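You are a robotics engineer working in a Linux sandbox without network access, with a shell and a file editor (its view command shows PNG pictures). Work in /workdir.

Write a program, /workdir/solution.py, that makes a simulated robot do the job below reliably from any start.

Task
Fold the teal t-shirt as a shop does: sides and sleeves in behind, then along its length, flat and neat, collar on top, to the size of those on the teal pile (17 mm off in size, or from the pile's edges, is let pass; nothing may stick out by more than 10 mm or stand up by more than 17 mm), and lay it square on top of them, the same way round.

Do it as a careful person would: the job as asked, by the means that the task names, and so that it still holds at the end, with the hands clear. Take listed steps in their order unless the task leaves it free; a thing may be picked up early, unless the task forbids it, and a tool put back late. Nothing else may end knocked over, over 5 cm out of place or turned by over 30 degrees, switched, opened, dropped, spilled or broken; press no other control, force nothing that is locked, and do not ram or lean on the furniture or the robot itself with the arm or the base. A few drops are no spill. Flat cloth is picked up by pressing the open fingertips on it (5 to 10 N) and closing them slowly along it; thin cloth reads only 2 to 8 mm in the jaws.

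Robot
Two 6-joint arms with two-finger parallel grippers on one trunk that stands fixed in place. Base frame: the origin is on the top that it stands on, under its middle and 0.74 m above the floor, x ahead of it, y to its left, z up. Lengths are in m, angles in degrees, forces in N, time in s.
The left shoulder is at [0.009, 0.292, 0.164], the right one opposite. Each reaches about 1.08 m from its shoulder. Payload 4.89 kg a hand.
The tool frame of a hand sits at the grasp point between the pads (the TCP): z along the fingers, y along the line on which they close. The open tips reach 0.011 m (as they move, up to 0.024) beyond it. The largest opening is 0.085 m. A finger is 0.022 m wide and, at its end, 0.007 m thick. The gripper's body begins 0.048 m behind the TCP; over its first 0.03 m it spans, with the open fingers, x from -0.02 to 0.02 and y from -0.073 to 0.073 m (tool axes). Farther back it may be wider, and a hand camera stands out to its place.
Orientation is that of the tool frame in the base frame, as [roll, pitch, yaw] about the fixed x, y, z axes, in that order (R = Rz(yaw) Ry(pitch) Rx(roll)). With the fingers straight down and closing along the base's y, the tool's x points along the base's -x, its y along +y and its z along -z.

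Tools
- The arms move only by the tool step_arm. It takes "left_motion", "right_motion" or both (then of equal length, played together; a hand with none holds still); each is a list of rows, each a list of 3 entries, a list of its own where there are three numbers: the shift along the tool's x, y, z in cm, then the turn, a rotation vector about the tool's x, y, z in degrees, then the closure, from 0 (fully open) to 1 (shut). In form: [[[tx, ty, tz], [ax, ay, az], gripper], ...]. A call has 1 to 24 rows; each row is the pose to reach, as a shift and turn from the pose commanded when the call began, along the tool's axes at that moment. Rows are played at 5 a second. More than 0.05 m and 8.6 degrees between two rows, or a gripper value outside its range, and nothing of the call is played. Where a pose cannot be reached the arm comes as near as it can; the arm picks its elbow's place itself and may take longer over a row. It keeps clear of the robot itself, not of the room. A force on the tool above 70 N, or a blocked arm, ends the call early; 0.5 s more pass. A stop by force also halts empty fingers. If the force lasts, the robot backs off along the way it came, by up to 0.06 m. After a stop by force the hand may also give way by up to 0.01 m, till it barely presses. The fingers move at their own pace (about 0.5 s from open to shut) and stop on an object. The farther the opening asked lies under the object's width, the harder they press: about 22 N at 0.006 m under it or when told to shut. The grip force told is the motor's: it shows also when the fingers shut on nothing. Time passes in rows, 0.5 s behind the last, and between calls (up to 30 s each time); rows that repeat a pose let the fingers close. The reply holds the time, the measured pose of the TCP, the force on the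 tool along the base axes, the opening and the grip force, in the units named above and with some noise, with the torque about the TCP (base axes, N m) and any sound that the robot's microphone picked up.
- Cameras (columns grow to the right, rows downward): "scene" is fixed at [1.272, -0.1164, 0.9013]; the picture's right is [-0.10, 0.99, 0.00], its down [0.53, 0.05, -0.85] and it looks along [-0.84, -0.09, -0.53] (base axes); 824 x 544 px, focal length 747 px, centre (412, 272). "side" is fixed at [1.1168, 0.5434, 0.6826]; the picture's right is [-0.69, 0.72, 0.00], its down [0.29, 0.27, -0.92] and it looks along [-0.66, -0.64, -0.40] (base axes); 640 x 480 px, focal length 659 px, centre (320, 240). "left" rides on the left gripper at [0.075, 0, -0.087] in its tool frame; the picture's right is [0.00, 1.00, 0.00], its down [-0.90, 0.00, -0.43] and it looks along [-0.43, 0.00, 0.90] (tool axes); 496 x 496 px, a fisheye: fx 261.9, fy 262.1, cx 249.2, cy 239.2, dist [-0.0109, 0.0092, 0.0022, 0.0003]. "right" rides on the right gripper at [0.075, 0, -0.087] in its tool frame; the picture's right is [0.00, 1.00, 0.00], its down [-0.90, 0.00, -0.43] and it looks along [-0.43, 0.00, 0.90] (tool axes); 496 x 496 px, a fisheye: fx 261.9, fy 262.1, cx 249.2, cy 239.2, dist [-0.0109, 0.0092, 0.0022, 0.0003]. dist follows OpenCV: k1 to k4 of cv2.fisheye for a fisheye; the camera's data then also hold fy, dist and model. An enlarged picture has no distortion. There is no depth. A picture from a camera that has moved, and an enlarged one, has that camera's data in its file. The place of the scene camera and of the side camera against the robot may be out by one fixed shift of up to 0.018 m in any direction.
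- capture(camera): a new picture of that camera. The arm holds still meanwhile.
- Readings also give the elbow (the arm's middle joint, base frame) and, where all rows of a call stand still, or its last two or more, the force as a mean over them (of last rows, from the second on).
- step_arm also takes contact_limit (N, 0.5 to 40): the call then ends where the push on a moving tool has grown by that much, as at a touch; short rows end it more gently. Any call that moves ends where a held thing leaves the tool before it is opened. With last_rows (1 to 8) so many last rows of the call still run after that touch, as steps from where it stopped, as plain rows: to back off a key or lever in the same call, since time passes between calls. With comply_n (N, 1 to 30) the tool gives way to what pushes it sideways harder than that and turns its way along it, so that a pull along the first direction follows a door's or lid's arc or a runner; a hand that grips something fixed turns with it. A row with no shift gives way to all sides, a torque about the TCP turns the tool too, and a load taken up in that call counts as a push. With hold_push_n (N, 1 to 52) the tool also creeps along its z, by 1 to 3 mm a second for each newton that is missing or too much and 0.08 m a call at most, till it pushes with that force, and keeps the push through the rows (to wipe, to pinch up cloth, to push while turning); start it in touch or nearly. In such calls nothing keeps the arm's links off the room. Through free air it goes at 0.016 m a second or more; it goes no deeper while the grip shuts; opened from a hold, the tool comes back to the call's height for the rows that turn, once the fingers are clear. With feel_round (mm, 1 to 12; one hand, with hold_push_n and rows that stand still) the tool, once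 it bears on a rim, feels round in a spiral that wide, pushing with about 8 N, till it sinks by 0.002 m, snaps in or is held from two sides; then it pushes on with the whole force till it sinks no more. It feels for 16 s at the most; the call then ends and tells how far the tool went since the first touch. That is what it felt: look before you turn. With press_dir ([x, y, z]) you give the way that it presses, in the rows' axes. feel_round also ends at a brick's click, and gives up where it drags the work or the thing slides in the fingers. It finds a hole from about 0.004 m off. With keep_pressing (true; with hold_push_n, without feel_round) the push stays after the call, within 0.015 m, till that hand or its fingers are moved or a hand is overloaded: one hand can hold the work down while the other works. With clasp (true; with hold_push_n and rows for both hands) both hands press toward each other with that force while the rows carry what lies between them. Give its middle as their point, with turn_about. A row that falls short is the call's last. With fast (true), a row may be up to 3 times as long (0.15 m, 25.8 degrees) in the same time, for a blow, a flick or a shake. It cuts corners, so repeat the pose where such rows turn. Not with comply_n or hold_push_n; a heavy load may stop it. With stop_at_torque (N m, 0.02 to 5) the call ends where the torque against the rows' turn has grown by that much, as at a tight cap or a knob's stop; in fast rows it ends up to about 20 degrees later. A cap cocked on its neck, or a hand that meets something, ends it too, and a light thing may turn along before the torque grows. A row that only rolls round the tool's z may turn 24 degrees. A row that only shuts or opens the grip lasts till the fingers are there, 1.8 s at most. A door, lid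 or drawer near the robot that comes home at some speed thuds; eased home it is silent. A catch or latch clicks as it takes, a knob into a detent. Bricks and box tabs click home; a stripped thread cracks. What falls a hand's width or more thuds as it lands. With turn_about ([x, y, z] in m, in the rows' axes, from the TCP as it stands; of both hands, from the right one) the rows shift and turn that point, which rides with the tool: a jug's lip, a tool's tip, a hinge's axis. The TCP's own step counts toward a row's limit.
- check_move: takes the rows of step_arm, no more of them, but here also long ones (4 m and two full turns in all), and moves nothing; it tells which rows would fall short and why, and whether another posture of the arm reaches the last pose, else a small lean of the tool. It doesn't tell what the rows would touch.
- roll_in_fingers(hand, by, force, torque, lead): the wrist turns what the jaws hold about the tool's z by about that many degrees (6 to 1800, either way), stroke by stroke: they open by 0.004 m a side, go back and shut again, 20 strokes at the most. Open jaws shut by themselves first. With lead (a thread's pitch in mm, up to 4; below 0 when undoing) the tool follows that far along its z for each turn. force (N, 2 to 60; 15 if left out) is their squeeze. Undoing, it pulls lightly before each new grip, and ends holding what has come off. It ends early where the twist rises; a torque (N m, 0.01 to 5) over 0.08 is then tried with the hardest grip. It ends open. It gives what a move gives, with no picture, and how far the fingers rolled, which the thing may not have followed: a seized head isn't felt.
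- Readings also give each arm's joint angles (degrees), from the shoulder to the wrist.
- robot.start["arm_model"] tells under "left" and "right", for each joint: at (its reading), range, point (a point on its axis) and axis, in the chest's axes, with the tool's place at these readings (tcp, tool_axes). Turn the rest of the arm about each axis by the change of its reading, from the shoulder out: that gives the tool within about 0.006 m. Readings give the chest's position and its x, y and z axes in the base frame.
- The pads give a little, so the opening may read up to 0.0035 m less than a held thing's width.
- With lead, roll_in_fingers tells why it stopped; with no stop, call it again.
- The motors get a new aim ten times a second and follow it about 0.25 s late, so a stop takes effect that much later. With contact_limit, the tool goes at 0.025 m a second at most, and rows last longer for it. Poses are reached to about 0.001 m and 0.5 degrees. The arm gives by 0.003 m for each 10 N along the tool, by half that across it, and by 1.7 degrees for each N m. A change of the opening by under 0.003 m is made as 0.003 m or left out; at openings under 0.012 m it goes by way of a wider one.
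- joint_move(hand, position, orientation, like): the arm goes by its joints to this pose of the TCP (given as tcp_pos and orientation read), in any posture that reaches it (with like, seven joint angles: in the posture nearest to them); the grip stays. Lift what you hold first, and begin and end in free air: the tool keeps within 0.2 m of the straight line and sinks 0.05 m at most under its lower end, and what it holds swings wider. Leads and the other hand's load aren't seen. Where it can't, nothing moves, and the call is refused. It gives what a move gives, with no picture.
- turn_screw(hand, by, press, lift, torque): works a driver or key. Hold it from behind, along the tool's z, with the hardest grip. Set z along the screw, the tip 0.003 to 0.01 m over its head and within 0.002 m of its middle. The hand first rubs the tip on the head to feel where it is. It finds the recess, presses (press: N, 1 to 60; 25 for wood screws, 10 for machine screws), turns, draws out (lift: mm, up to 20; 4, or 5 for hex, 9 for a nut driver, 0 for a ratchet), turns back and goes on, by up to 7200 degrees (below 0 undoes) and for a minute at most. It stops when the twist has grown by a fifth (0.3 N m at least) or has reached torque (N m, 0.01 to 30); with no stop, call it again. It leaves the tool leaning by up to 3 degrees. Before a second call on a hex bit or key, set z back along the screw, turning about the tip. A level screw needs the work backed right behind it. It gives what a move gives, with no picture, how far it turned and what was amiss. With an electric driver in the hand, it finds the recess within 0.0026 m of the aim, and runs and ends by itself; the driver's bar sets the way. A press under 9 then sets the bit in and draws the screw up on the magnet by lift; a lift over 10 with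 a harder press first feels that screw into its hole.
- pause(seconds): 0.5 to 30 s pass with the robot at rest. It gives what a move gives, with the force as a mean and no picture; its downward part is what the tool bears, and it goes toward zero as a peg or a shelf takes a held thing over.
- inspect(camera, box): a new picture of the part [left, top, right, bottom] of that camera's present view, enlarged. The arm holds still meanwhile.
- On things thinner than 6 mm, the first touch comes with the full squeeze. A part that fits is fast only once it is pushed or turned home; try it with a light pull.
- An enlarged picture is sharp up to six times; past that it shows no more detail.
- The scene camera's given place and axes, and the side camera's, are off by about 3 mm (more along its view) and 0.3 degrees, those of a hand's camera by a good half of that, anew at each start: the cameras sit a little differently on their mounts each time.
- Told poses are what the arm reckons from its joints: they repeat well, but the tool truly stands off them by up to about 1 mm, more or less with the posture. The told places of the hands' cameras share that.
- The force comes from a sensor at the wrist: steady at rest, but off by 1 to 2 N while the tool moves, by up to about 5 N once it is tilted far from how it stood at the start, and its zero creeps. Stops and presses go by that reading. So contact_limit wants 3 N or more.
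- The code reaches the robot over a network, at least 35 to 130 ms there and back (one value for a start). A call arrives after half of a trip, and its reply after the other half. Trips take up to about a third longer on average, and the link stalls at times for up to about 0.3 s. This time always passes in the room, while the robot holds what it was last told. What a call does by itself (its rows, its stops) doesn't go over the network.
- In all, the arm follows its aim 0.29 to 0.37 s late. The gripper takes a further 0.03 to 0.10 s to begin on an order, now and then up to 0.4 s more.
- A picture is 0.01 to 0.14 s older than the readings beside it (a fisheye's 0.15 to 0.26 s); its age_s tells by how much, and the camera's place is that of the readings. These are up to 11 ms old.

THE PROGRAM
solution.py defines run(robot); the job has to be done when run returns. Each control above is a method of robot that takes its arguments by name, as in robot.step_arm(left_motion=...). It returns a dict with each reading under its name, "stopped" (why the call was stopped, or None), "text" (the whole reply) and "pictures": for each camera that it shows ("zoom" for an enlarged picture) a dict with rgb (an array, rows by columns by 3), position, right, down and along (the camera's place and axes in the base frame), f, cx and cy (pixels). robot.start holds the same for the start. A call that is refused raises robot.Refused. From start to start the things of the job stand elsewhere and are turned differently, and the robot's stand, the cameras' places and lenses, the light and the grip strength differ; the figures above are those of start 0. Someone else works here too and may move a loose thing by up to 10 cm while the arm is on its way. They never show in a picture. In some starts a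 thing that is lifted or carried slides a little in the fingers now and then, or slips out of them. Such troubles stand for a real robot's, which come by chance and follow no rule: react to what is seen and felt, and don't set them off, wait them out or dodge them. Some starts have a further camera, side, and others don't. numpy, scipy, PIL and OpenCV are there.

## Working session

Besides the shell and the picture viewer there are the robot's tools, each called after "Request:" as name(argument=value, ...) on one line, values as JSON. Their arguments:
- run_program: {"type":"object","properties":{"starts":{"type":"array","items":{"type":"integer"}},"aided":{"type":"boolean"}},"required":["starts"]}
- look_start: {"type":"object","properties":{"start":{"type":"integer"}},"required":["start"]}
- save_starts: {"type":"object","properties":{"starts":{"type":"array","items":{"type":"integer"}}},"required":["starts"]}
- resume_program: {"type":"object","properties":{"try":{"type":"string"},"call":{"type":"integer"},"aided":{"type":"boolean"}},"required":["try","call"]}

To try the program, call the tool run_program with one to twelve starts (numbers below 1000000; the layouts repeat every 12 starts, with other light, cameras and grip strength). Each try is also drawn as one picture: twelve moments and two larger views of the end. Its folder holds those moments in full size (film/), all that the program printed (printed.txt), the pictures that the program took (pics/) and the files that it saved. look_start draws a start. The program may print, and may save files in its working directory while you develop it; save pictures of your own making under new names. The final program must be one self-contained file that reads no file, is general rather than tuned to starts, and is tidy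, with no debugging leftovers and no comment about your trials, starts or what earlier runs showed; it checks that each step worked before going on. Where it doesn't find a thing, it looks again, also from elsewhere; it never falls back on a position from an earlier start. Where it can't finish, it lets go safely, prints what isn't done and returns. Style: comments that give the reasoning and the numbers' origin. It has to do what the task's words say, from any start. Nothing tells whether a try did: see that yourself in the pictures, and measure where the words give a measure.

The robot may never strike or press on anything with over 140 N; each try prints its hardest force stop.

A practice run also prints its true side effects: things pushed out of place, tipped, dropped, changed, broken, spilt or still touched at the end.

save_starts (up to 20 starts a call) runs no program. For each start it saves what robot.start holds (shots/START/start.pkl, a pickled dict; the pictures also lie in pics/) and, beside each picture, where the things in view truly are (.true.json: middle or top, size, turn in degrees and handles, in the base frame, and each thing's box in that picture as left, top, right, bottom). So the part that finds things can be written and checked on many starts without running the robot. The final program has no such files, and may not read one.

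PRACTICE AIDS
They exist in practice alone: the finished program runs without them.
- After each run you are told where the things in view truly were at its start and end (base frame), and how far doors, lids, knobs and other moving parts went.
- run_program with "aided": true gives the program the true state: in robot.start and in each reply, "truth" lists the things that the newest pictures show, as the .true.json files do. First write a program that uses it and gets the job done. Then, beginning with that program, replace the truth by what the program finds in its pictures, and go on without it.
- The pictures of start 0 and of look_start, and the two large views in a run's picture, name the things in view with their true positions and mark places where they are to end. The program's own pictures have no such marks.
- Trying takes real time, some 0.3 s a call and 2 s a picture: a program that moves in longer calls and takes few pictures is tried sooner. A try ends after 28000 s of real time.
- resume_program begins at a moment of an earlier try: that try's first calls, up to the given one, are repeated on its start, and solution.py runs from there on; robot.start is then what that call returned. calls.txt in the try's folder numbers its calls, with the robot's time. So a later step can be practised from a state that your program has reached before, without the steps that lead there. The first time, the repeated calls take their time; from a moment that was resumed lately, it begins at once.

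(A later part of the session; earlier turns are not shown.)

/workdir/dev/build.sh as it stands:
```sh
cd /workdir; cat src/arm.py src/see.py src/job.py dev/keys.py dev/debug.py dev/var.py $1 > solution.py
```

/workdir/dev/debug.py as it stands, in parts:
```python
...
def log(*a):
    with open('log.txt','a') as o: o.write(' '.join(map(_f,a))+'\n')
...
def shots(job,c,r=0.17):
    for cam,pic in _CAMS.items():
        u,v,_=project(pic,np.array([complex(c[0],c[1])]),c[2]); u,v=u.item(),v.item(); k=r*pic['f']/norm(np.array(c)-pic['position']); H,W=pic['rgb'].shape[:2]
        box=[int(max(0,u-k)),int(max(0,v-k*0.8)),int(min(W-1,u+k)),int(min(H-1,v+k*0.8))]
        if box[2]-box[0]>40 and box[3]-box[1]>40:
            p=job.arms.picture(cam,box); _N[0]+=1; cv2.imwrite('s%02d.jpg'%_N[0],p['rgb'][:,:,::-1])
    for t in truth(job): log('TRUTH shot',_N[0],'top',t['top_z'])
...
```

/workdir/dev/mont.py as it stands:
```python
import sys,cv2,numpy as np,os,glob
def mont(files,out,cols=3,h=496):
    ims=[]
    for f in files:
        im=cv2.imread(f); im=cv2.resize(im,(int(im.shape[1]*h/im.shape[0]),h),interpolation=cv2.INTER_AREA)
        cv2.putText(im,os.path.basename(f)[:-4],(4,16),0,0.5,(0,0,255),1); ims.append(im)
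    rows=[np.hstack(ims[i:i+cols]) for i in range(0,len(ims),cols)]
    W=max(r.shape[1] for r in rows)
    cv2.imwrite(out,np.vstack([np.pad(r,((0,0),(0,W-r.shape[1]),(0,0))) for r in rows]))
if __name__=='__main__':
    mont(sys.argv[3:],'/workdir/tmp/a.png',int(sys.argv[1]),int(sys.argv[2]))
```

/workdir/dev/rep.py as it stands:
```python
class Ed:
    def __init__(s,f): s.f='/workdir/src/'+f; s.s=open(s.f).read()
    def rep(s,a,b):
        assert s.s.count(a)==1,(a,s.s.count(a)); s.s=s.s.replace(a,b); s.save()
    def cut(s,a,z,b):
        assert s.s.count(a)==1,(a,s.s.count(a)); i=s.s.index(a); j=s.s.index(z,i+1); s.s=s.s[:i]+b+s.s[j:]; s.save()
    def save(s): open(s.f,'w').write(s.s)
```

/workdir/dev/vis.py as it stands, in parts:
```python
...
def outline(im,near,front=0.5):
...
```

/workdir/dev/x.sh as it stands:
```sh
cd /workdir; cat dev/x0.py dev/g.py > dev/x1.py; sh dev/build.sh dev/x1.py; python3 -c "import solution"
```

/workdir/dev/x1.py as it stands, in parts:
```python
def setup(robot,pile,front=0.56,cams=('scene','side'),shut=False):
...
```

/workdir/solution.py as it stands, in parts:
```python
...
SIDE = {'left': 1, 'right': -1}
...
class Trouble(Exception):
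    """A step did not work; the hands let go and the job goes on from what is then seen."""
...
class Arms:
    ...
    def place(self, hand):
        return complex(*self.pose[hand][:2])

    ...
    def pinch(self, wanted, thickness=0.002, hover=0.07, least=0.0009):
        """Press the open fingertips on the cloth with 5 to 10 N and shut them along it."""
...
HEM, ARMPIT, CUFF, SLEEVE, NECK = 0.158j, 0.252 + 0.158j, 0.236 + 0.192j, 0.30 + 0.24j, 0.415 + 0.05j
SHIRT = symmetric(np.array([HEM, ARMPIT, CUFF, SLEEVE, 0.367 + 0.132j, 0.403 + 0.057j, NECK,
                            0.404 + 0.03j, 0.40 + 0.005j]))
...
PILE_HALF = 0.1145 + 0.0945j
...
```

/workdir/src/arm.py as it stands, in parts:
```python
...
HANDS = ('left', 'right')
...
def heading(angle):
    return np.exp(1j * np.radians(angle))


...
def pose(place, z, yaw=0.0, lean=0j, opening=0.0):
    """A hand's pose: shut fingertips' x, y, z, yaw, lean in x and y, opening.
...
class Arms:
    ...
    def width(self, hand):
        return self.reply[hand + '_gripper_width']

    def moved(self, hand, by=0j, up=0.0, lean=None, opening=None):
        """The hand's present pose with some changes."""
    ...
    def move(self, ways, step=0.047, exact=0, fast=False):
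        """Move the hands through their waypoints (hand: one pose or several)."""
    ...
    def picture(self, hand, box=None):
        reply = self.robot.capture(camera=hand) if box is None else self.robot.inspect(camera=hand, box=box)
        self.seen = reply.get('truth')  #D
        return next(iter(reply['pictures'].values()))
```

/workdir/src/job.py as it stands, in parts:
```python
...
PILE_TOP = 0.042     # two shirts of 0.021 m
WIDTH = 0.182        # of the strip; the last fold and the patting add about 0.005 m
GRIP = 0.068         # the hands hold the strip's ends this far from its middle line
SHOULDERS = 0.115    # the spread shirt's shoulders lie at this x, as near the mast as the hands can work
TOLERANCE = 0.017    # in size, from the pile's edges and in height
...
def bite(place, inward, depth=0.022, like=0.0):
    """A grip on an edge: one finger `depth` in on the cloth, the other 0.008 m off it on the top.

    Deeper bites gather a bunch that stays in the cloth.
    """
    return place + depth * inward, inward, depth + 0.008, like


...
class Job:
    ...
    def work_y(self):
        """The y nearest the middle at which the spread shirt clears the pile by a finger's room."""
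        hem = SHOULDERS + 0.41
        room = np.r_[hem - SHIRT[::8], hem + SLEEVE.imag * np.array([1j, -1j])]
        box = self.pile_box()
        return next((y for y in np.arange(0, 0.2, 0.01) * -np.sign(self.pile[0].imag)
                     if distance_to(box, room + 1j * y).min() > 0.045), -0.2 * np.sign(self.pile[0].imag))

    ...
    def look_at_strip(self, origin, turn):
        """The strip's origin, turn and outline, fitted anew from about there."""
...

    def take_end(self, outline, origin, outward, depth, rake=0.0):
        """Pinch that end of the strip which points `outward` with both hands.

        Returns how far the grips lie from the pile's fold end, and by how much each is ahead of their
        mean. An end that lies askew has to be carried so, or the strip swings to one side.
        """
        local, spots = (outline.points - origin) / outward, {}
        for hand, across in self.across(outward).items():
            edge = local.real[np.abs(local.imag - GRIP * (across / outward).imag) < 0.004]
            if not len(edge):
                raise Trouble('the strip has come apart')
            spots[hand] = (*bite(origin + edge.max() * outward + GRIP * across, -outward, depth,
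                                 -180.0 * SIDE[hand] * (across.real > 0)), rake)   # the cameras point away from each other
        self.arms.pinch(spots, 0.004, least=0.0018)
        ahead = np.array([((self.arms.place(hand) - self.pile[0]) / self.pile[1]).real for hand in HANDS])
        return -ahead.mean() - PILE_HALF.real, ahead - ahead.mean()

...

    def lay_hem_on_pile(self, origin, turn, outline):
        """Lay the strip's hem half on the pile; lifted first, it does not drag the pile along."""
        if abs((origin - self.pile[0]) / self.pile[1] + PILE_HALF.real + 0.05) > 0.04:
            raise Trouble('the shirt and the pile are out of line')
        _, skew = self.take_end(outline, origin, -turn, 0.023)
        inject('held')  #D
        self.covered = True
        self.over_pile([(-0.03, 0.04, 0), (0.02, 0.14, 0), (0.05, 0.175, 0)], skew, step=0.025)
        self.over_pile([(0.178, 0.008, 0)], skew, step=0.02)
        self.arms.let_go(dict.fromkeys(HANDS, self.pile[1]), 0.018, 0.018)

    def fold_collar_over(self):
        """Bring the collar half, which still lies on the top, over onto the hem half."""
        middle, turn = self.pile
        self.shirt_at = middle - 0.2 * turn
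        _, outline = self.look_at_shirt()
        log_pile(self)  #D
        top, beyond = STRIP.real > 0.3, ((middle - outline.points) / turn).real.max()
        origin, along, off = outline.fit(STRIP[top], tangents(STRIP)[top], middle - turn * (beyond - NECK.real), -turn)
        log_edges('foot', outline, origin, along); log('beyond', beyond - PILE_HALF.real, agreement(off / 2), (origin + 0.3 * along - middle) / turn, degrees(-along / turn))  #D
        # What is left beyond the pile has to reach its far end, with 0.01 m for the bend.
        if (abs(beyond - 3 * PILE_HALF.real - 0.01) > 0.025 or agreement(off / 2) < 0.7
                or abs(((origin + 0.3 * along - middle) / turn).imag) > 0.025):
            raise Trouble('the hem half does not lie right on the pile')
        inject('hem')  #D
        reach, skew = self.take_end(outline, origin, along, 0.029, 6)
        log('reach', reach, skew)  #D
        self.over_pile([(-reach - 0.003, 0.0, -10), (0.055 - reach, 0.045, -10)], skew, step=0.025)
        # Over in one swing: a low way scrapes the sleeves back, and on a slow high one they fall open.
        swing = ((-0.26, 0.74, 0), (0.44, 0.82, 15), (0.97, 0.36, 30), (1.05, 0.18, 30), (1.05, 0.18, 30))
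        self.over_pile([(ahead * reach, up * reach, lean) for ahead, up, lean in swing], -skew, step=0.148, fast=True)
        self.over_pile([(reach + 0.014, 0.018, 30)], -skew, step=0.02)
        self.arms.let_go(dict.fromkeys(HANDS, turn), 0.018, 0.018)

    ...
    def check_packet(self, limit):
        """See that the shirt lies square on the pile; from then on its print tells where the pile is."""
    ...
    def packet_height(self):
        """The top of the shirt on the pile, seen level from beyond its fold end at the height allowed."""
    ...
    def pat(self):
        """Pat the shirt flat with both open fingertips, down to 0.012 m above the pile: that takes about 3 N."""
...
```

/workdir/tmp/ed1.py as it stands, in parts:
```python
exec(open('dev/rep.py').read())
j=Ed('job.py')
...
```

```bash
cd /workdir && cp -r src old/src_035 && cat dev/x0.py; sed -n 150,175p runs/035_start30/calls.txt | cut -c1-200; grep -n "beyond\|TROUBLE\|EDGES\|^pile" runs/035_start30/log.txt | cut -c1-260 | head -30
```

```text
def setup(robot,pile,front=0.56,cams=('scene','side'),shut=False):
    V.update(variants(robot)); V['scoop']=1
    j=Job(robot); j.pile=j.home=pile; j.front=front
    if shut:
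        for h in HANDS: j.arms.pose[h][6]=0
    for c in cams:
        try: _CAMS[c]=j.arms.picture(c)
        except robot.Refused: pass
    return j
def run(robot):
    try: go(robot)
    except Exception: log(traceback.format_exc())
150 274.6 s step_arm
151 274.6 s capture
152 274.7 s inspect
153 277.9 s step_arm
154 278.0 s capture
155 278.1 s inspect
156 284.2 s step_arm
157 285.1 s step_arm
158 286.0 s step_arm
159 286.9 s step_arm
160 287.9 s step_arm
161 289.6 s step_arm
162 292.6 s step_arm
163 295.5 s step_arm
164 297.0 s step_arm
165 302.6 s step_arm
166 303.9 s step_arm
167 304.0 s capture
168 304.1 s inspect
169 304.3 s inspect
170 304.4 s inspect
171 305.6 s step_arm
172 308.1 s step_arm
173 311.6 s step_arm
174 312.6 s step_arm
175 313.5 s step_arm
149:EDGES side 0.516+0.129j 180.0 sides -83/154 -89/151 -91/149 -94/149 -95/149 -95/149 -95/200 -95/233 -96/201 -90/137 ends -6/407 -3/421 -2/410 -2/421 -2/405
150:EDGES refit 0.513+0.126j 178.7 sides -85/151 -90/149 -92/148 -93/149 -94/150 -93/151 -92/208 -91/239 -91/194 -84/132 ends -7/396 -5/422 -5/407 -6/418 -7/402
161:EDGES side 0.513+0.126j 178.7 sides -94/70 -99/73 -102/71 -105/68 -106/67 -108/65 -108/64 -112/64 -112/63 -99/63 ends -6/408 -5/417 -6/406 -16/415
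162:EDGES refit 0.516+0.139j 177.0 sides -79/85 -84/88 -86/87 -86/86 -87/86 -88/85 -88/85 -89/86 -89/87 -76/88 ends -1/378 -1/415 -3/410 -14/410 -19/411
165:pile 0.276-0.249j -150.5 (((0.277 -0.248 0.031) 209.0) ((0.271 -0.252 0.010) 206.0))
173:EDGES strip 0.365+0.055j 89.7 sides -79/88 -85/89 -87/88 -88/85 -88/84 -89/84 -88/84 -87/87 -88/87 -75/90 ends 0/373 0/417 -3/414 -11/413 -15/416
176:pile 0.276-0.248j -150.6 (((0.277 -0.248 0.031) 209.0) ((0.271 -0.252 0.010) 206.0))
186:pile 0.363-0.114j -88.8 (((0.363 -0.113 0.031) -89.0) ((0.367 -0.123 0.010) 268.0))
189:EDGES strip 0.365+0.053j 89.7 sides -80/88 -84/89 -87/89 -88/85 -89/84 -88/83 -88/85 -87/86 -88/87 -75/89 ends 0/375 0/416 -3/414 -11/413 -16/416
204:pile 0.363-0.114j -88.8 (((0.361 -0.124 0.031) -87.0))
205:EDGES foot 0.377-0.233j 97.1 sides -83/92 -89/89 -86/86 -73/84 ends 243/369 246/410 251/402 256/411 259/405
206:beyond 0.180 0.902 -0.179-0.019j 5.834
207:TROUBLE the hem half does not lie right on the pile 303.9
226:pile 0.361-0.133j -86.1 (((0.361 -0.132 0.031) -87.0) ((0.367 -0.143 0.010) -89.0))
236:pile 0.277-0.249j -153.5 (((0.278 -0.247 0.031) 206.0) ((0.271 -0.252 0.010) 203.0))
293:TROUBLE no sleeve came to lie flat 430.9
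297:pile 0.277-0.249j -153.6 (((0.278 -0.247 0.031) 206.0) ((0.271 -0.252 0.010) 203.0))
327:TROUBLE no sleeve came to lie flat 485.1
331:pile 0.277-0.249j -153.6 (((0.278 -0.247 0.031) 206.0) ((0.271 -0.252 0.010) 203.0))
363:TROUBLE no sleeve came to lie flat 541.2
367:pile 0.277-0.249j -153.6 (((0.278 -0.247 0.031) 206.0) ((0.271 -0.252 0.010) 203.0))
438:TROUBLE no sleeve came to lie flat 650.8
442:pile 0.277-0.249j -153.6 (((0.278 -0.247 0.031) 206.0) ((0.271 -0.252 0.010) 203.0))
474:TROUBLE no sleeve came to lie flat 706.0
478:pile 0.277-0.249j -153.6 (((0.278 -0.247 0.031) 206.0) ((0.271 -0.252 0.010) 203.0))
609:EDGES side 0.507+0.186j -169.7 sides -82/159 -86/158 -86/156 -88/154 -89/153 -90/151 -91/190 -92/228 -94/218 -93/140 ends -18/395 -17/410 -5/406 -1/417 0/408
610:EDGES refit 0.509+0.176j -172.0 sides -90/151 -93/151 -92/150 -92/150 -91/150 -91/150 -90/200 -90/236 -90/208 -87/137 ends -18/396 -9/414 -4/405 -2/417 0/407
621:EDGES side 0.509+0.176j -172.0 sides -108/65 -107/71 -105/75 -106/76 -105/78 -105/81 -105/80 -107/80 -102/79 -93/79 ends -10/397 -11/413 -7/402 -11/415 121/404
622:EDGES refit 0.510+0.196j -170.4 sides -89/84 -89/89 -88/91 -90/92 -91/92 -92/93 -93/93 -96/91 -92/89 -85/88 ends -12/396 -5/411 -4/406 -3/418 -5/411
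625:pile 0.277-0.248j -153.5 (((0.278 -0.247 0.031) 206.0) ((0.271 -0.252 0.010) 203.0))
```

```bash
cd /workdir && sed -n 189,208p runs/035_start30/log.txt | cut -c1-260; ls runs/035_start30 | head -80 | tr '\n' ' '
```

```text
EDGES strip 0.365+0.053j 89.7 sides -80/88 -84/89 -87/89 -88/85 -89/84 -88/83 -88/85 -87/86 -88/87 -75/89 ends 0/375 0/416 -3/414 -11/413 -16/416
fit 0.716 0.912 0.019
  step 24 t 284.2 real 1207  err 0.001 (l (0.435 0.059 0.069) [0.3, 0.5, 0.7] 0.0313) (r (0.294 0.048 0.069) [-0.2, 0.3, 0.5] 0.0313) top (0.030)
  step 1 t 285.1 real 1209  err 0.001 (l (0.435 0.059 0.043) [0.0, -0.4, 0.6] 0.0313) (r (0.294 0.048 0.043) [0.0, 1.0, 1.2] 0.0313) top (0.030)
  step 1 t 286.0 real 1214  err 0.002 (l (0.435 0.059 0.029) [0.0, 0.3, 1.1] 0.0313) (r (0.294 0.048 0.029) [0.3, 1.0, 0.9] 0.0313) top (0.030)
  step 1 t 286.9 real 1219  err 0.003 (l (0.436 0.059 0.027) [-0.9, 0.4, 4.2] 0.0313) (r (0.294 0.048 0.028) [-0.5, -0.4, 4.1] 0.0313) top (0.030)
  step 1 t 287.9 real 1224  err 0.004 (l (0.436 0.058 0.026) [-2.1, 0.4, 8.3] 0.0317) (r (0.294 0.048 0.027) [-1.1, 0.1, 7.5] 0.0313) top (0.030)
  step 5 t 289.6 real 1235  err 0.005 (l (0.436 0.074 0.027) [-0.3, -1.7, 6.8] 0.0032) (r (0.295 0.063 0.028) [-0.7, -2.5, 9.9] 0.0032) top (0.030)
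pinched ((left 0.003 6.200) (right 0.003 8.700))
  step 11 t 292.6 real 1254  err 0.001 (l (0.432 -0.043 0.242) [0.2, 0.5, 0.1] 0.0032) (r (0.291 -0.055 0.242) [0.4, -0.5, 0.3] 0.0032) top (0.236)
  step 11 t 295.5 real 1273  err 0.001 (l (0.435 -0.170 0.074) [0.2, 0.1, 0.5] 0.0032) (r (0.293 -0.182 0.075) [0.1, 1.0, 1.4] 0.0032) top (0.069)
  step 4 t 297.0 real 1284  err 0.001 (l (0.436 -0.208 0.135) [-0.2, -0.2, -0.1] 0.0392) (r (0.295 -0.220 0.134) [0.2, 0.6, 0.3] 0.0392) top (0.116)
  step 24 t 302.6 real 1298  err 0.001 (l (0.438 0.047 0.379) [0.4, 0.2, 0.0] 0.0392) (r (0.411 -0.481 0.313) [0.0, 0.1, 0.4] 0.0392) top (0.062)
  step 3 t 303.9 real 1299  err 0.001 (l (0.439 0.087 0.405) [-0.7, -0.1, -0.3] 0.0392) (r (0.420 -0.500 0.324) [0.3, 1.0, 0.1] 0.0392) top (0.062)
TRUTH view 14 t 303.9 ((0.367 -0.229 0.058) (0.328 -0.245 0.054) (0.393 0.062 0.027) (0.310 0.088 0.005)) (0.310 0.164 0.002) top 0.062 open 0.480 rect (0.392 0.147)
pile 0.363-0.114j -88.8 (((0.361 -0.124 0.031) -87.0))
EDGES foot 0.377-0.233j 97.1 sides -83/92 -89/89 -86/86 -73/84 ends 243/369 246/410 251/402 256/411 259/405
beyond 0.180 0.902 -0.179-0.019j 5.834
TROUBLE the hem half does not lie right on the pile 303.9
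TRUTH shot 16 top 0.062
calls.txt film film.png log.txt pics printed.txt s15.jpg s16.jpg s49.jpg s50.jpg solution.py v01.jpg v02.jpg v03.jpg v04.jpg v05.jpg v06.jpg v07.jpg v08.jpg v09.jpg v10.jpg v11.jpg v12.jpg v13.jpg v14.jpg v17.jpg v18.jpg v19.jpg v20.jpg v21.jpg v22.jpg v23.jpg v24.jpg v25.jpg v26.jpg v27.jpg v28.jpg v29.jpg v30.jpg v31.jpg v32.jpg v33.jpg v34.jpg v35.jpg v36.jpg v37.jpg v38.jpg v39.jpg v40.jpg v41.jpg v42.jpg v43.jpg v44.jpg v45.jpg v46.jpg v47.jpg v48.jpg 
```

```bash
cd /workdir && cat > dev/g.py <<'E'
def go(robot):
    j=setup(robot,(0.363-0.114j,heading(-88.8)),shut=True); a=j.arms
    log('poses',a.pose['left'],a.pose['right'])
    def sh():
        shots(j,(0.33,-0.17,0.06),0.11)
        for h in HANDS:
            _N[0]+=1; cv2.imwrite('s%02d.jpg'%_N[0],a.picture(h)['rgb'][:,:,::-1])
    sh()
    t=j.pile[1]; W={h:[a.moved(h,(by+0.009)*t,up,opening=a.width(h)+0.036) for by,up in ((0,0),(0.018,0),(0.028,0.06))] for h in HANDS}
    for k in range(3):
        a.move({h:W[h][k] for h in HANDS},step=[0.02,0.02,0.035][k]); sh()
E
sh dev/x.sh
```

```text
(no output)
```

Request:
resume_program(try="035_start30", call=163, aided=true)

```text
start 30: the program ran to its end; ended at 301 s after 21 calls; force stops 0; side effects: shirt pile was pushed out of place; shirt is still touched; picture: runs/039_start30/film.png
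truly, at the start (base frame, m): teal t-shirt middle [0.19, -0.072, 0.032], its own corners (two of the hem, then the upper outer ends) [[0.272, -0.044, 0.002], [0.198, -0.075, 0.001], [0.126, 0.018, 0.001], [0.257, -0.136, 0.001]], the middle of its top edge [0.097, -0.059, 0.002], 20% lying open
truly, at the end (base frame, m): teal t-shirt middle [0.34, -0.02, 0.032], its own corners (two of the hem, then the upper outer ends) [[0.378, -0.227, 0.064], [0.322, -0.237, 0.102], [0.395, 0.068, 0.027], [0.313, 0.096, 0.005]], the middle of its top edge [0.313, 0.172, 0.002], 48% lying open; folded teal t-shirt middle [0.36, -0.129, 0.031], turned -176.0 degrees; folded teal t-shirt middle [0.367, -0.141, 0.01], turned -178.0 degrees; dough sheeter leaflet middle [0.232, -0.097, -0.174], turned 109.0 degrees
```

```bash
cd /workdir && ls runs/039_start30; cut -c1-220 runs/039_start30/log.txt; python3 dev/mont.py 4 400 runs/039_start30/s*.jpg
```

```text
calls.txt
film
film.png
log.txt
pics
printed.txt
s01.jpg
s02.jpg
s03.jpg
s04.jpg
s05.jpg
s06.jpg
s07.jpg
s08.jpg
s09.jpg
s10.jpg
s11.jpg
s12.jpg
s13.jpg
s14.jpg
s15.jpg
s16.jpg
solution.py
poses (0.434 -0.171 0.051 -180.2 -2.102 -0.693 0.000) (0.294 -0.182 0.051 -0.387 2.105 0.685 0.000)
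TRUTH shot 2 top 0.069
  step 1 t 297.7 real 886  err 0.001 (l (0.435 -0.179 0.075) [-0.3, 0.6, 0.0] 0.0392) (r (0.294 -0.191 0.075) [0.3, 1.1, 1.6] 0.0392) top (0.065)
TRUTH shot 6 top 0.065
  step 1 t 299.0 real 897  err 0.001 (l (0.435 -0.198 0.074) [-0.3, -0.2, 0.2] 0.0392) (r (0.294 -0.209 0.075) [0.0, 1.8, 0.5] 0.0392) top (0.065)
TRUTH shot 10 top 0.065
  step 2 t 300.4 real 908  err 0.000 (l (0.436 -0.207 0.135) [0.1, 0.3, -0.2] 0.0392) (r (0.295 -0.220 0.135) [0.4, 0.7, -0.1] 0.0392) top (0.117)
TRUTH shot 14 top 0.117
```

View /workdir/tmp/a.png

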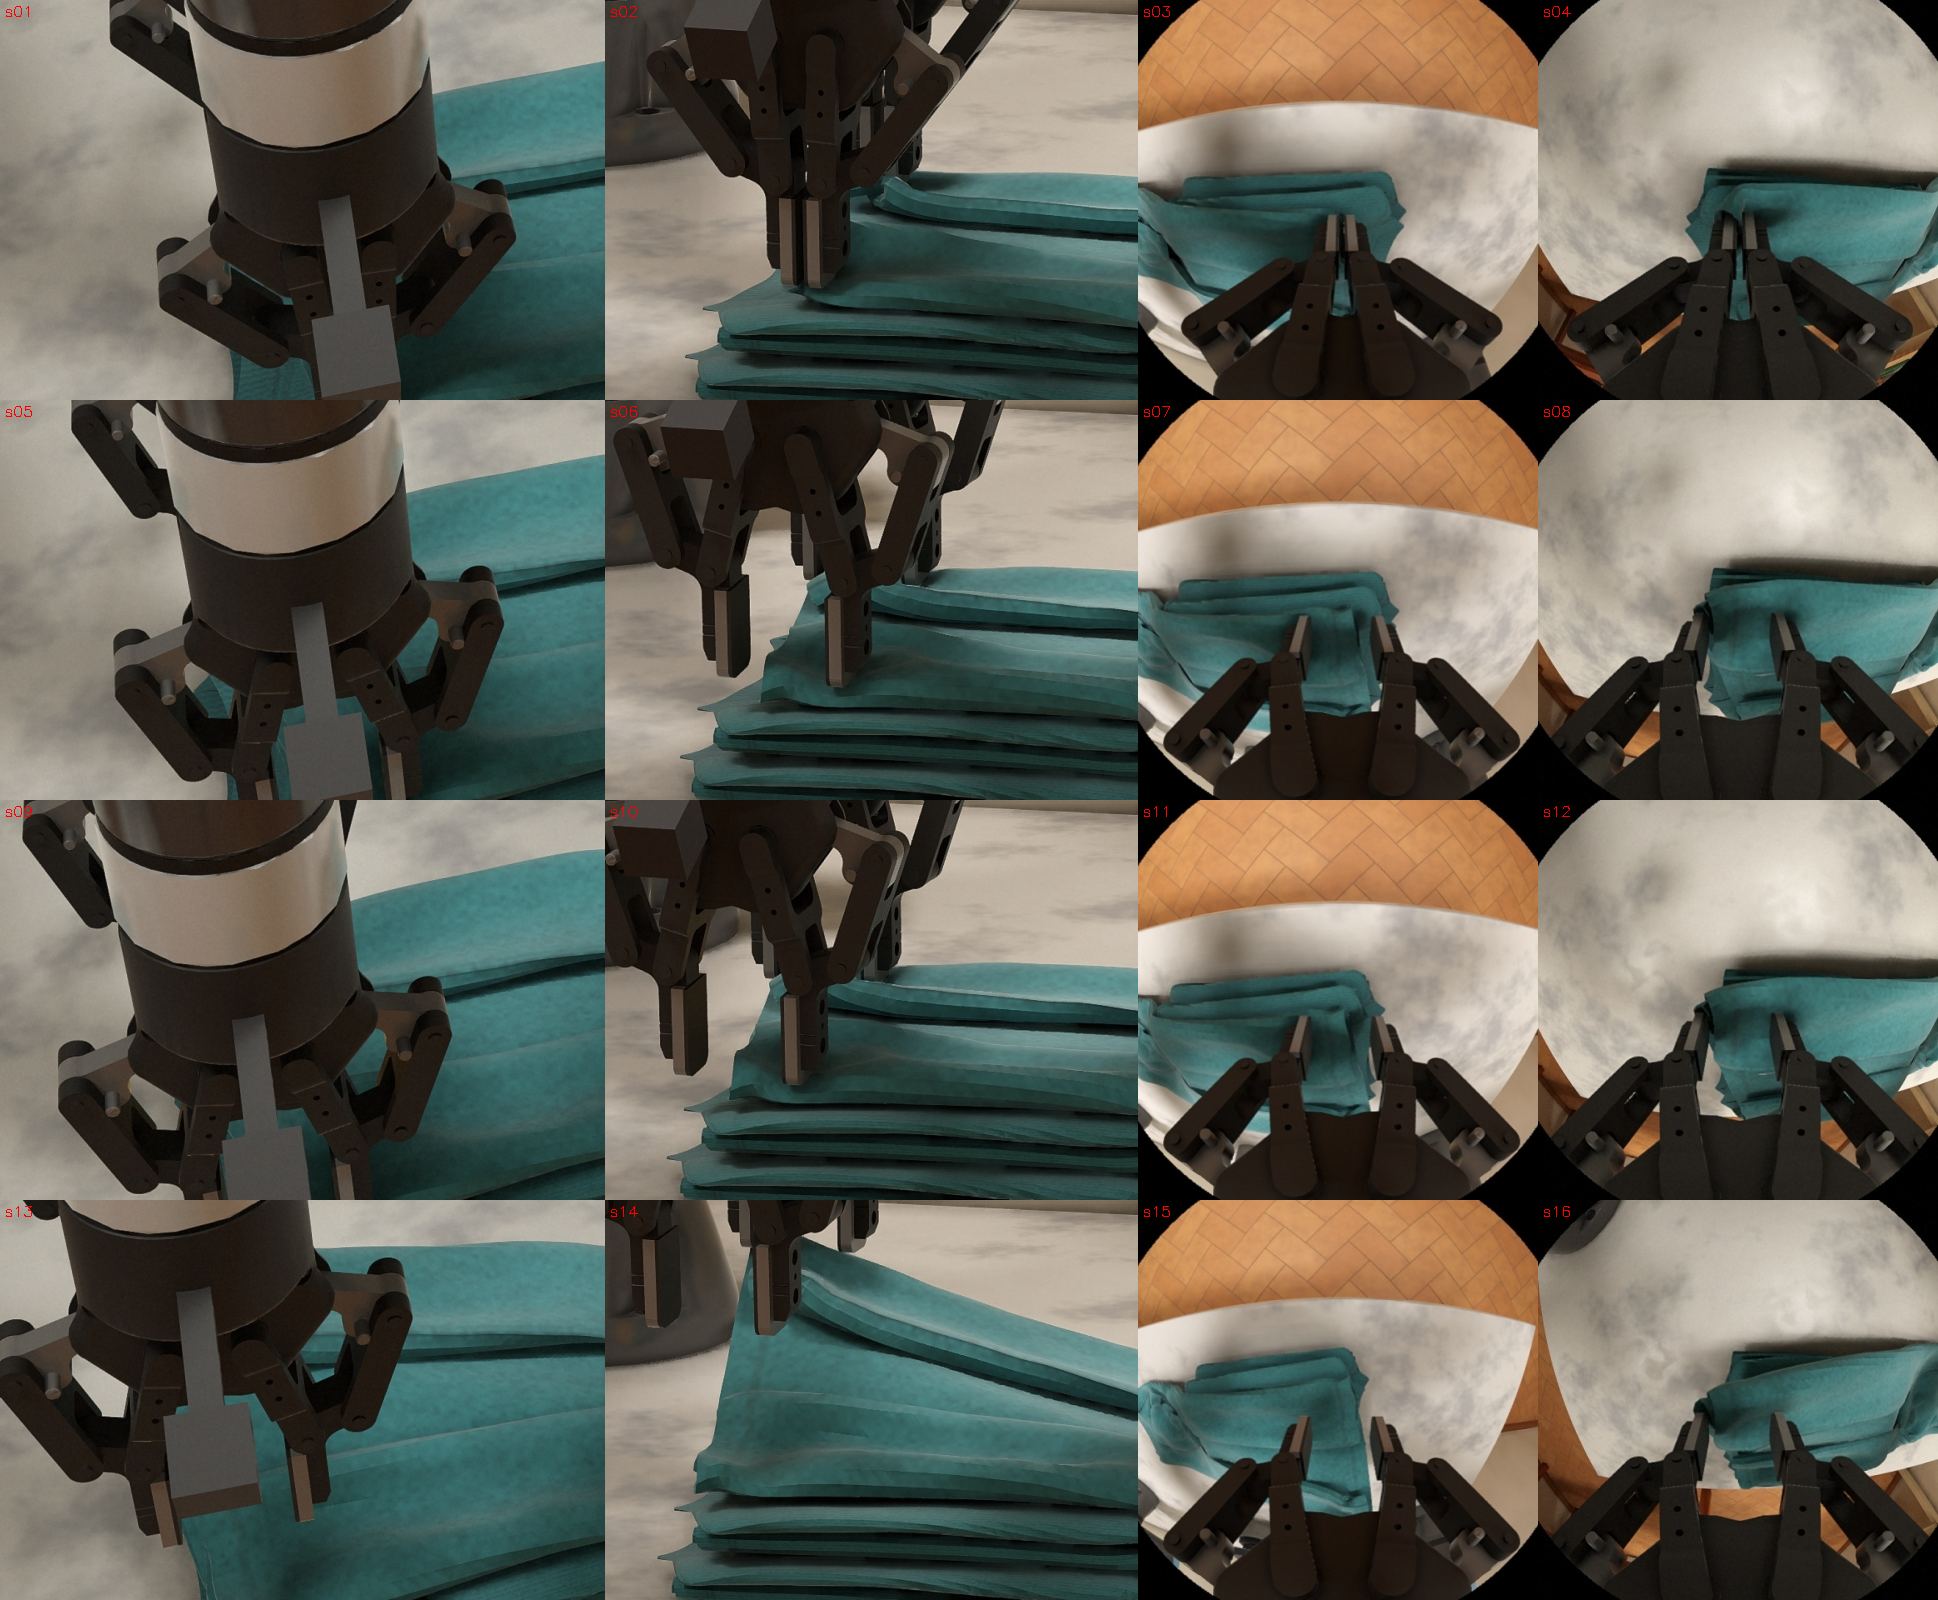

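```bash
cd /workdir && cat > dev/g.py <<'E'
def go(robot):
    j=setup(robot,(0.363-0.114j,heading(-88.8))); a=j.arms
    log('poses',a.pose['left'],a.pose['right'])
    def sh():
        for h in HANDS:
            _N[0]+=1; cv2.imwrite('s%02d.jpg'%_N[0],a.picture(h,[170,200,330,330])['rgb'][:,:,::-1])
    sh()
    P={h:a.pose[h].copy() for h in HANDS}
    for h in HANDS: P[h][2]-=0.004; P[h][6]=0.031
    for op in (0.025,0.019,0.013,0):
        a.move({h:P[h]+pose(1j*(0.031-op)/2,0,opening=op-0.031) for h in HANDS},exact=1); sh()
    a.move({h:a.moved(h,up=0.04) for h in HANDS}); sh()
E
sh dev/x.sh
```

```text
(no output)
```

Request:
resume_program(try="035_start30", call=160, aided=true)

```text
start 30: the program ran to its end; ended at 296 s after 19 calls; force stops 0; side effects: shirt pile was pushed out of place; shirt is still touched; picture: runs/040_start30/film.png
truly, at the start (base frame, m): teal t-shirt middle [0.19, -0.072, 0.032], its own corners (two of the hem, then the upper outer ends) [[0.272, -0.044, 0.002], [0.198, -0.075, 0.001], [0.126, 0.018, 0.001], [0.257, -0.136, 0.001]], the middle of its top edge [0.097, -0.059, 0.002], 20% lying open
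truly, at the end (base frame, m): teal t-shirt middle [0.362, 0.268, 0.01], its own corners (two of the hem, then the upper outer ends) [[0.389, 0.067, 0.047], [0.325, 0.051, 0.051], [0.421, 0.359, 0.027], [0.34, 0.389, 0.005]], the middle of its top edge [0.342, 0.465, 0.002], 49% lying open; folded teal t-shirt middle [0.363, -0.113, 0.031], turned -179.0 degrees; folded teal t-shirt middle [0.367, -0.123, 0.01], turned 178.0 degrees; dough sheeter leaflet middle [0.232, -0.097, -0.174], turned 109.0 degrees; feed shelf middle [0.132, 0.227, -0.261], turned 90.0 degrees; parts board middle [0.26, 0.285, -0.303], turned 90.0 degrees
```

```bash
cd /workdir && cut -c1-220 runs/040_start30/log.txt; cd runs/040_start30; python3 ../../dev/mont.py 3 420 s02.jpg s04.jpg s06.jpg s08.jpg s10.jpg s12.jpg s01.jpg s09.jpg ../035_start30/v13.jpg; ls tmp 2>/dev/null; cat ../../dev/mont.py
```

```text
poses (0.433 0.059 0.003 -179.9 -6.101 0.390 0.032) (0.297 0.049 0.003 -0.379 5.903 0.360 0.031)
  step 1 t 289.9 real 735  err 0.004 (l (0.436 0.062 0.027) [-3.6, 1.1, 18.0] 0.0241) (r (0.295 0.053 0.027) [-2.0, 1.3, 16.2] 0.0248) top (0.030)
  step 1 t 291.6 real 746  err 0.004 (l (0.437 0.065 0.026) [1.3, 1.3, 15.9] 0.0205) (r (0.295 0.055 0.027) [-1.9, 1.0, 15.6] 0.0158) top (0.030)
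  step 1 t 293.4 real 756  err 0.004 (l (0.437 0.067 0.027) [0.1, -1.5, 17.8] 0.0108) (r (0.295 0.057 0.027) [-1.2, -2.1, 16.7] 0.0130) top (0.030)
  step 1 t 295.1 real 768  err 0.005 (l (0.437 0.073 0.027) [-0.5, -3.8, 17.8] 0.0036) (r (0.296 0.064 0.028) [1.1, -2.2, 19.3] 0.0029) top (0.030)
  step 1 t 296.2 real 775  err 0.004 (l (0.435 0.075 0.059) [0.2, -0.1, -0.2] 0.0036) (r (0.294 0.064 0.059) [0.6, 0.0, -0.4] 0.0029) top (0.056)
import sys,cv2,numpy as np,os,glob
def mont(files,out,cols=3,h=496):
    ims=[]
    for f in files:
        im=cv2.imread(f); im=cv2.resize(im,(int(im.shape[1]*h/im.shape[0]),h),interpolation=cv2.INTER_AREA)
        cv2.putText(im,os.path.basename(f)[:-4],(4,16),0,0.5,(0,0,255),1); ims.append(im)
    rows=[np.hstack(ims[i:i+cols]) for i in range(0,len(ims),cols)]
    W=max(r.shape[1] for r in rows)
    cv2.imwrite(out,np.vstack([np.pad(r,((0,0),(0,W-r.shape[1]),(0,0))) for r in rows]))
if __name__=='__main__':
    mont(sys.argv[3:],'/workdir/tmp/a.png',int(sys.argv[1]),int(sys.argv[2]))
```

View /workdir/tmp/a.png

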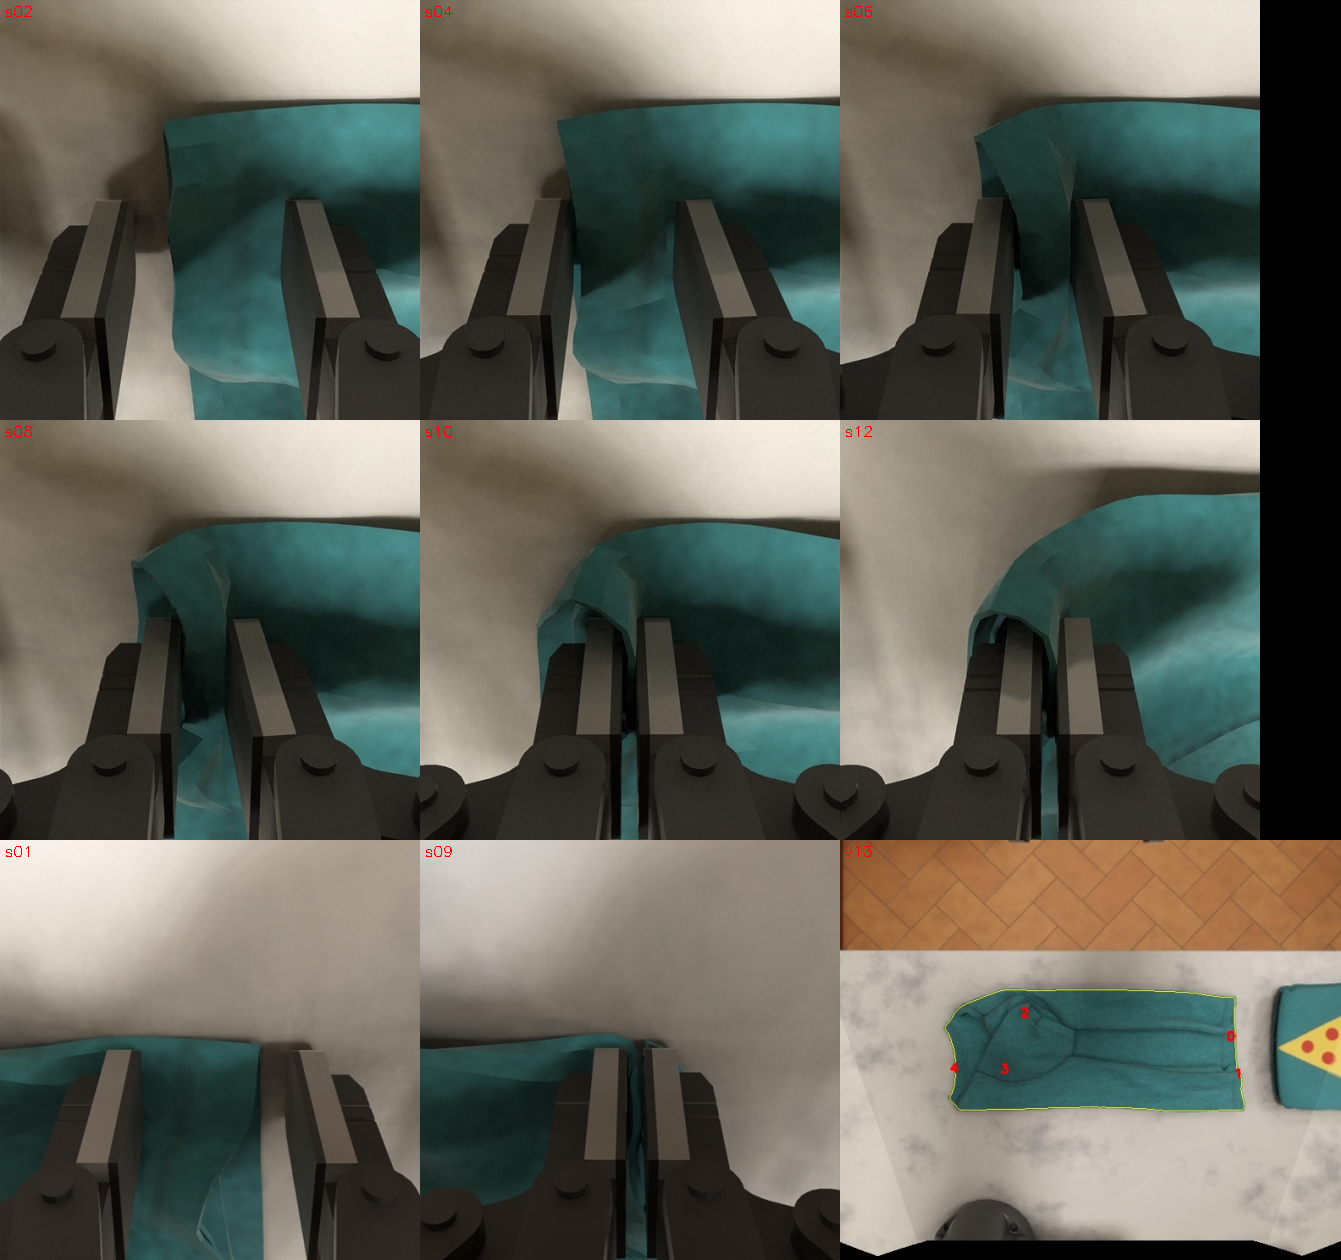

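```bash
cd /workdir && python3 - <<'E'
exec(open('dev/rep.py').read()); j=Ed('job.py')
j.rep("GRIP = 0.068         # the hands hold the strip's ends this far from its middle line\n","")
j.cut("    def take_end(self","    def lay_hem_on_pile",'''    def take_end(self, outline, origin, outward, depth, aside=None, rake=0.0):
        """Pinch the end of the strip that points `outward`, with each hand `aside` from the middle line.

        Without `aside` the fingers end flush with the side folds: farther in, the outer one would run
        into a fold's open end and stay caught there. Returns how far the grips lie from the pile's
        fold end, and each one's place about that. An end that lies askew has to be carried so, or
        the strip swings to one side.
        """
        local, spots, sides = (outline.points - origin) / outward, {}, []
        for hand, across in self.across(outward).items():
            out = local.imag * (across / outward).imag
            off = aside or out[local.real > local.real.max() - 0.035].max() - 0.01
            edge = local.real[np.abs(out - off) < 0.004]
            if not len(edge) or off < 0.05:
                raise Trouble('the strip has come apart')
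            spots[hand] = (*bite(origin + edge.max() * outward + off * across, -outward, depth,
                                 -180.0 * SIDE[hand] * (across.real > 0)), rake)   # the cameras point away from each other
            sides.append((off + 0.002) * np.sign((across / self.pile[1]).imag))     # a little wider, to keep it taut
        self.arms.pinch(spots, 0.004, least=0.0018)
        ahead = np.array([((self.arms.place(hand) - self.pile[0]) / self.pile[1]).real for hand in HANDS])
        return -ahead.mean() - PILE_HALF.real, ahead - ahead.mean() + 1j * np.array(sides)

    def over_pile(self, path, holds, **options):
        """Move both hands through (distance from the pile's fold end, height above the pile, lean back)."""
        middle, turn = self.pile
        self.arms.move({hand: [pose(middle + turn * (ahead + hold - PILE_HALF.real), PILE_TOP + up,
                                    self.arms.pose[hand][3], -lean * turn) for ahead, up, lean in path]
                        for hand, hold in zip(HANDS, holds)}, **options)

''')
j.rep("_, skew = self.take_end(outline, origin, -turn, 0.023)","_, holds = self.take_end(outline, origin, -turn, 0.023)")
j.rep("(0.05, 0.175, 0)], skew,","(0.05, 0.175, 0)], holds,")
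j.rep("[(0.178, 0.008, 0)], skew,","[(0.178, 0.008, 0)], holds,")
j.rep("reach, skew = self.take_end(outline, origin, along, 0.029, 6)\n        log('reach', reach, skew)","reach, holds = self.take_end(outline, origin, along, 0.029, 0.068, 6)      # on the shoulders\n        log('reach', reach, holds)")
j.rep("0.045, -10)], skew, step=0.025)","0.045, -10)], holds, step=0.025)\n        holds = -np.conj(holds)")
j.rep("(1.05, 0.18, 30), (1.05, 0.18, 30))","(1.01, 0.18, 30), (1.01, 0.18, 30))")
j.rep("in swing], -skew,","in swing], holds,")
j.rep("[(reach + 0.014, 0.018, 30)], -skew,","[(reach + 0.006, 0.018, 30)], holds,")
j.rep("room = np.r_[hem - SHIRT[::8], hem + SLEEVE.imag * np.array([1j, -1j])]",
      "hands = np.linspace(0.4, hem, 6) + 0.255j          # where they let go of the sleeves\n        room = np.r_[hem - SHIRT[::8], hands, np.conj(hands)]")
E
cat > dev/g.py <<'E'
def go(robot):
    j=setup(robot,(0.363-0.114j,heading(-88.8))); a=j.arms; j.home=(0.276-0.248j,heading(-150.6))
    j.lay_hem_on_pile(*j.look_at_strip(0.365+0.053j,heading(89.7)))
    shots(j,(0.36,-0.12,0.05))
    j.fold_collar_over(); j.pat(); shots(j,(0.36,-0.12,0.05)); j.packet_height(); j.check_packet(0.014)
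E
sh dev/x.sh; cat > tmp/wy.py <<'E'
import sys; sys.path.insert(0,'/workdir')
import solution as S, numpy as np
P=[(0.38,-0.281,90),(0.381,-0.301,95),(0.304,-0.369,90),(0.363,-0.465,88),(0.252,0.621,-94),(0.315,-0.534,83),(0.277,-0.248,119),(0.264,0.654,-84),(0.377,-0.329,82),(0.214,0.226,-74),(0.284,-0.27,107),(0.38,-0.338,80)]
for n,(x,y,a) in enumerate(P):
    j=S.Job.__new__(S.Job); j.pile=(complex(x,y),S.heading(a+90)); print(n,j.work_y())
E
python3 tmp/wy.py
```

```text
0 0.12
1 0.11
2 0.03
3 0.0
4 -0.0
5 0.0
6 0.13
7 -0.0
8 0.07
9 -0.16
10 0.14
11 0.06
```

Request:
resume_program(try="035_start30", call=153, aided=true)

```text
start 30: the program ran to its end; ended at 355 s after 41 calls; force stops 0; side effects: shirt pile was pushed out of place; picture: runs/041_start30/film.png
truly, at the start (base frame, m): teal t-shirt middle [0.19, -0.072, 0.032], its own corners (two of the hem, then the upper outer ends) [[0.272, -0.044, 0.002], [0.198, -0.075, 0.001], [0.126, 0.018, 0.001], [0.257, -0.136, 0.001]], the middle of its top edge [0.097, -0.059, 0.002], 20% lying open
truly, at the end (base frame, m): teal t-shirt middle [0.357, -0.1, 0.053], its own corners (two of the hem, then the upper outer ends) [[0.375, -0.181, 0.048], [0.327, -0.196, 0.05], [0.401, -0.101, 0.05], [0.329, -0.138, 0.056]], the middle of its top edge [0.351, -0.215, 0.043], 28% lying open; folded teal t-shirt middle [0.363, -0.115, 0.031], turned -180.0 degrees; folded teal t-shirt middle [0.367, -0.126, 0.01], turned 178.0 degrees
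```

```bash
cd /workdir && grep -v "^  step" runs/041_start30/log.txt | cut -c1-260; cd runs/041_start30; python3 ../../dev/mont.py 4 380 v*.jpg s*.jpg
```

```text
TRUTH view 1 t 279.3 ((0.387 0.057 0.010) (0.332 0.047 0.009) (0.421 0.362 0.027) (0.339 0.392 0.005)) (0.340 0.467 0.002) top 0.030 open 0.490 rect (0.417 0.147)
EDGES strip 0.366+0.055j 89.7 sides -79/88 -85/90 -87/89 -88/85 -88/84 -89/84 -87/84 -87/86 -88/87 -75/90 ends -1/373 0/416 -2/414 -11/412 -16/415
fit 0.718 0.913 0.019
pinched ((left 0.003 7.700) (right 0.004 7.500))
TRUTH shot 3 top 0.062
TRUTH view 4 t 305.7 ((0.378 -0.182 0.049) (0.325 -0.198 0.052) (0.416 0.114 0.027) (0.334 0.143 0.005)) (0.336 0.219 0.002) top 0.062 open 0.500 rect (0.404 0.148)
pile 0.363-0.114j -88.8 (((0.363 -0.115 0.031) -90.0))
EDGES foot 0.393-0.181j 96.2 sides -81/97 -83/91 -90/89 -86/84 -75/83 ends 193/375 194/410 198/402 202/412 206/406
beyond 0.232 0.909 -0.231+0.003j 4.960
pinched ((left 0.003 4.900) (right 0.004 8.100))
reach 0.192 (0.003+0.070j -0.003-0.070j)
TRUTH shot 6 top 0.073
HEIGHT 0.073 (0.073)
TRUTH view 7 t 354.7 ((0.375 -0.181 0.048) (0.327 -0.196 0.050) (0.401 -0.101 0.050) (0.329 -0.138 0.056)) (0.351 -0.215 0.043) top 0.073 open 0.280 rect (0.207 0.178)
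EDGES placed 0.363-0.001j -90.0 sides -95/81 -95/82 -95/86 -95/85 -94/83 ends 4/216 3/214 0/209 1/214 3/199
FINAL top 0.073 corners (0.097+0.074j -0.110+0.085j -0.108-0.093j 0.101-0.087j) own (0.066+0.012j 0.081-0.036j -0.014+0.038j 0.023-0.034j) pile moved 0.001-0.000j
packet 0.004-0.015j -2.691 over ((-0.005 -0.008) (-0.001 0.003)) larger (-0.006 -0.005)
pile 0.363-0.114j -88.8 (((0.363 -0.115 0.031) -90.0) ((0.367 -0.126 0.010) 268.0))
```

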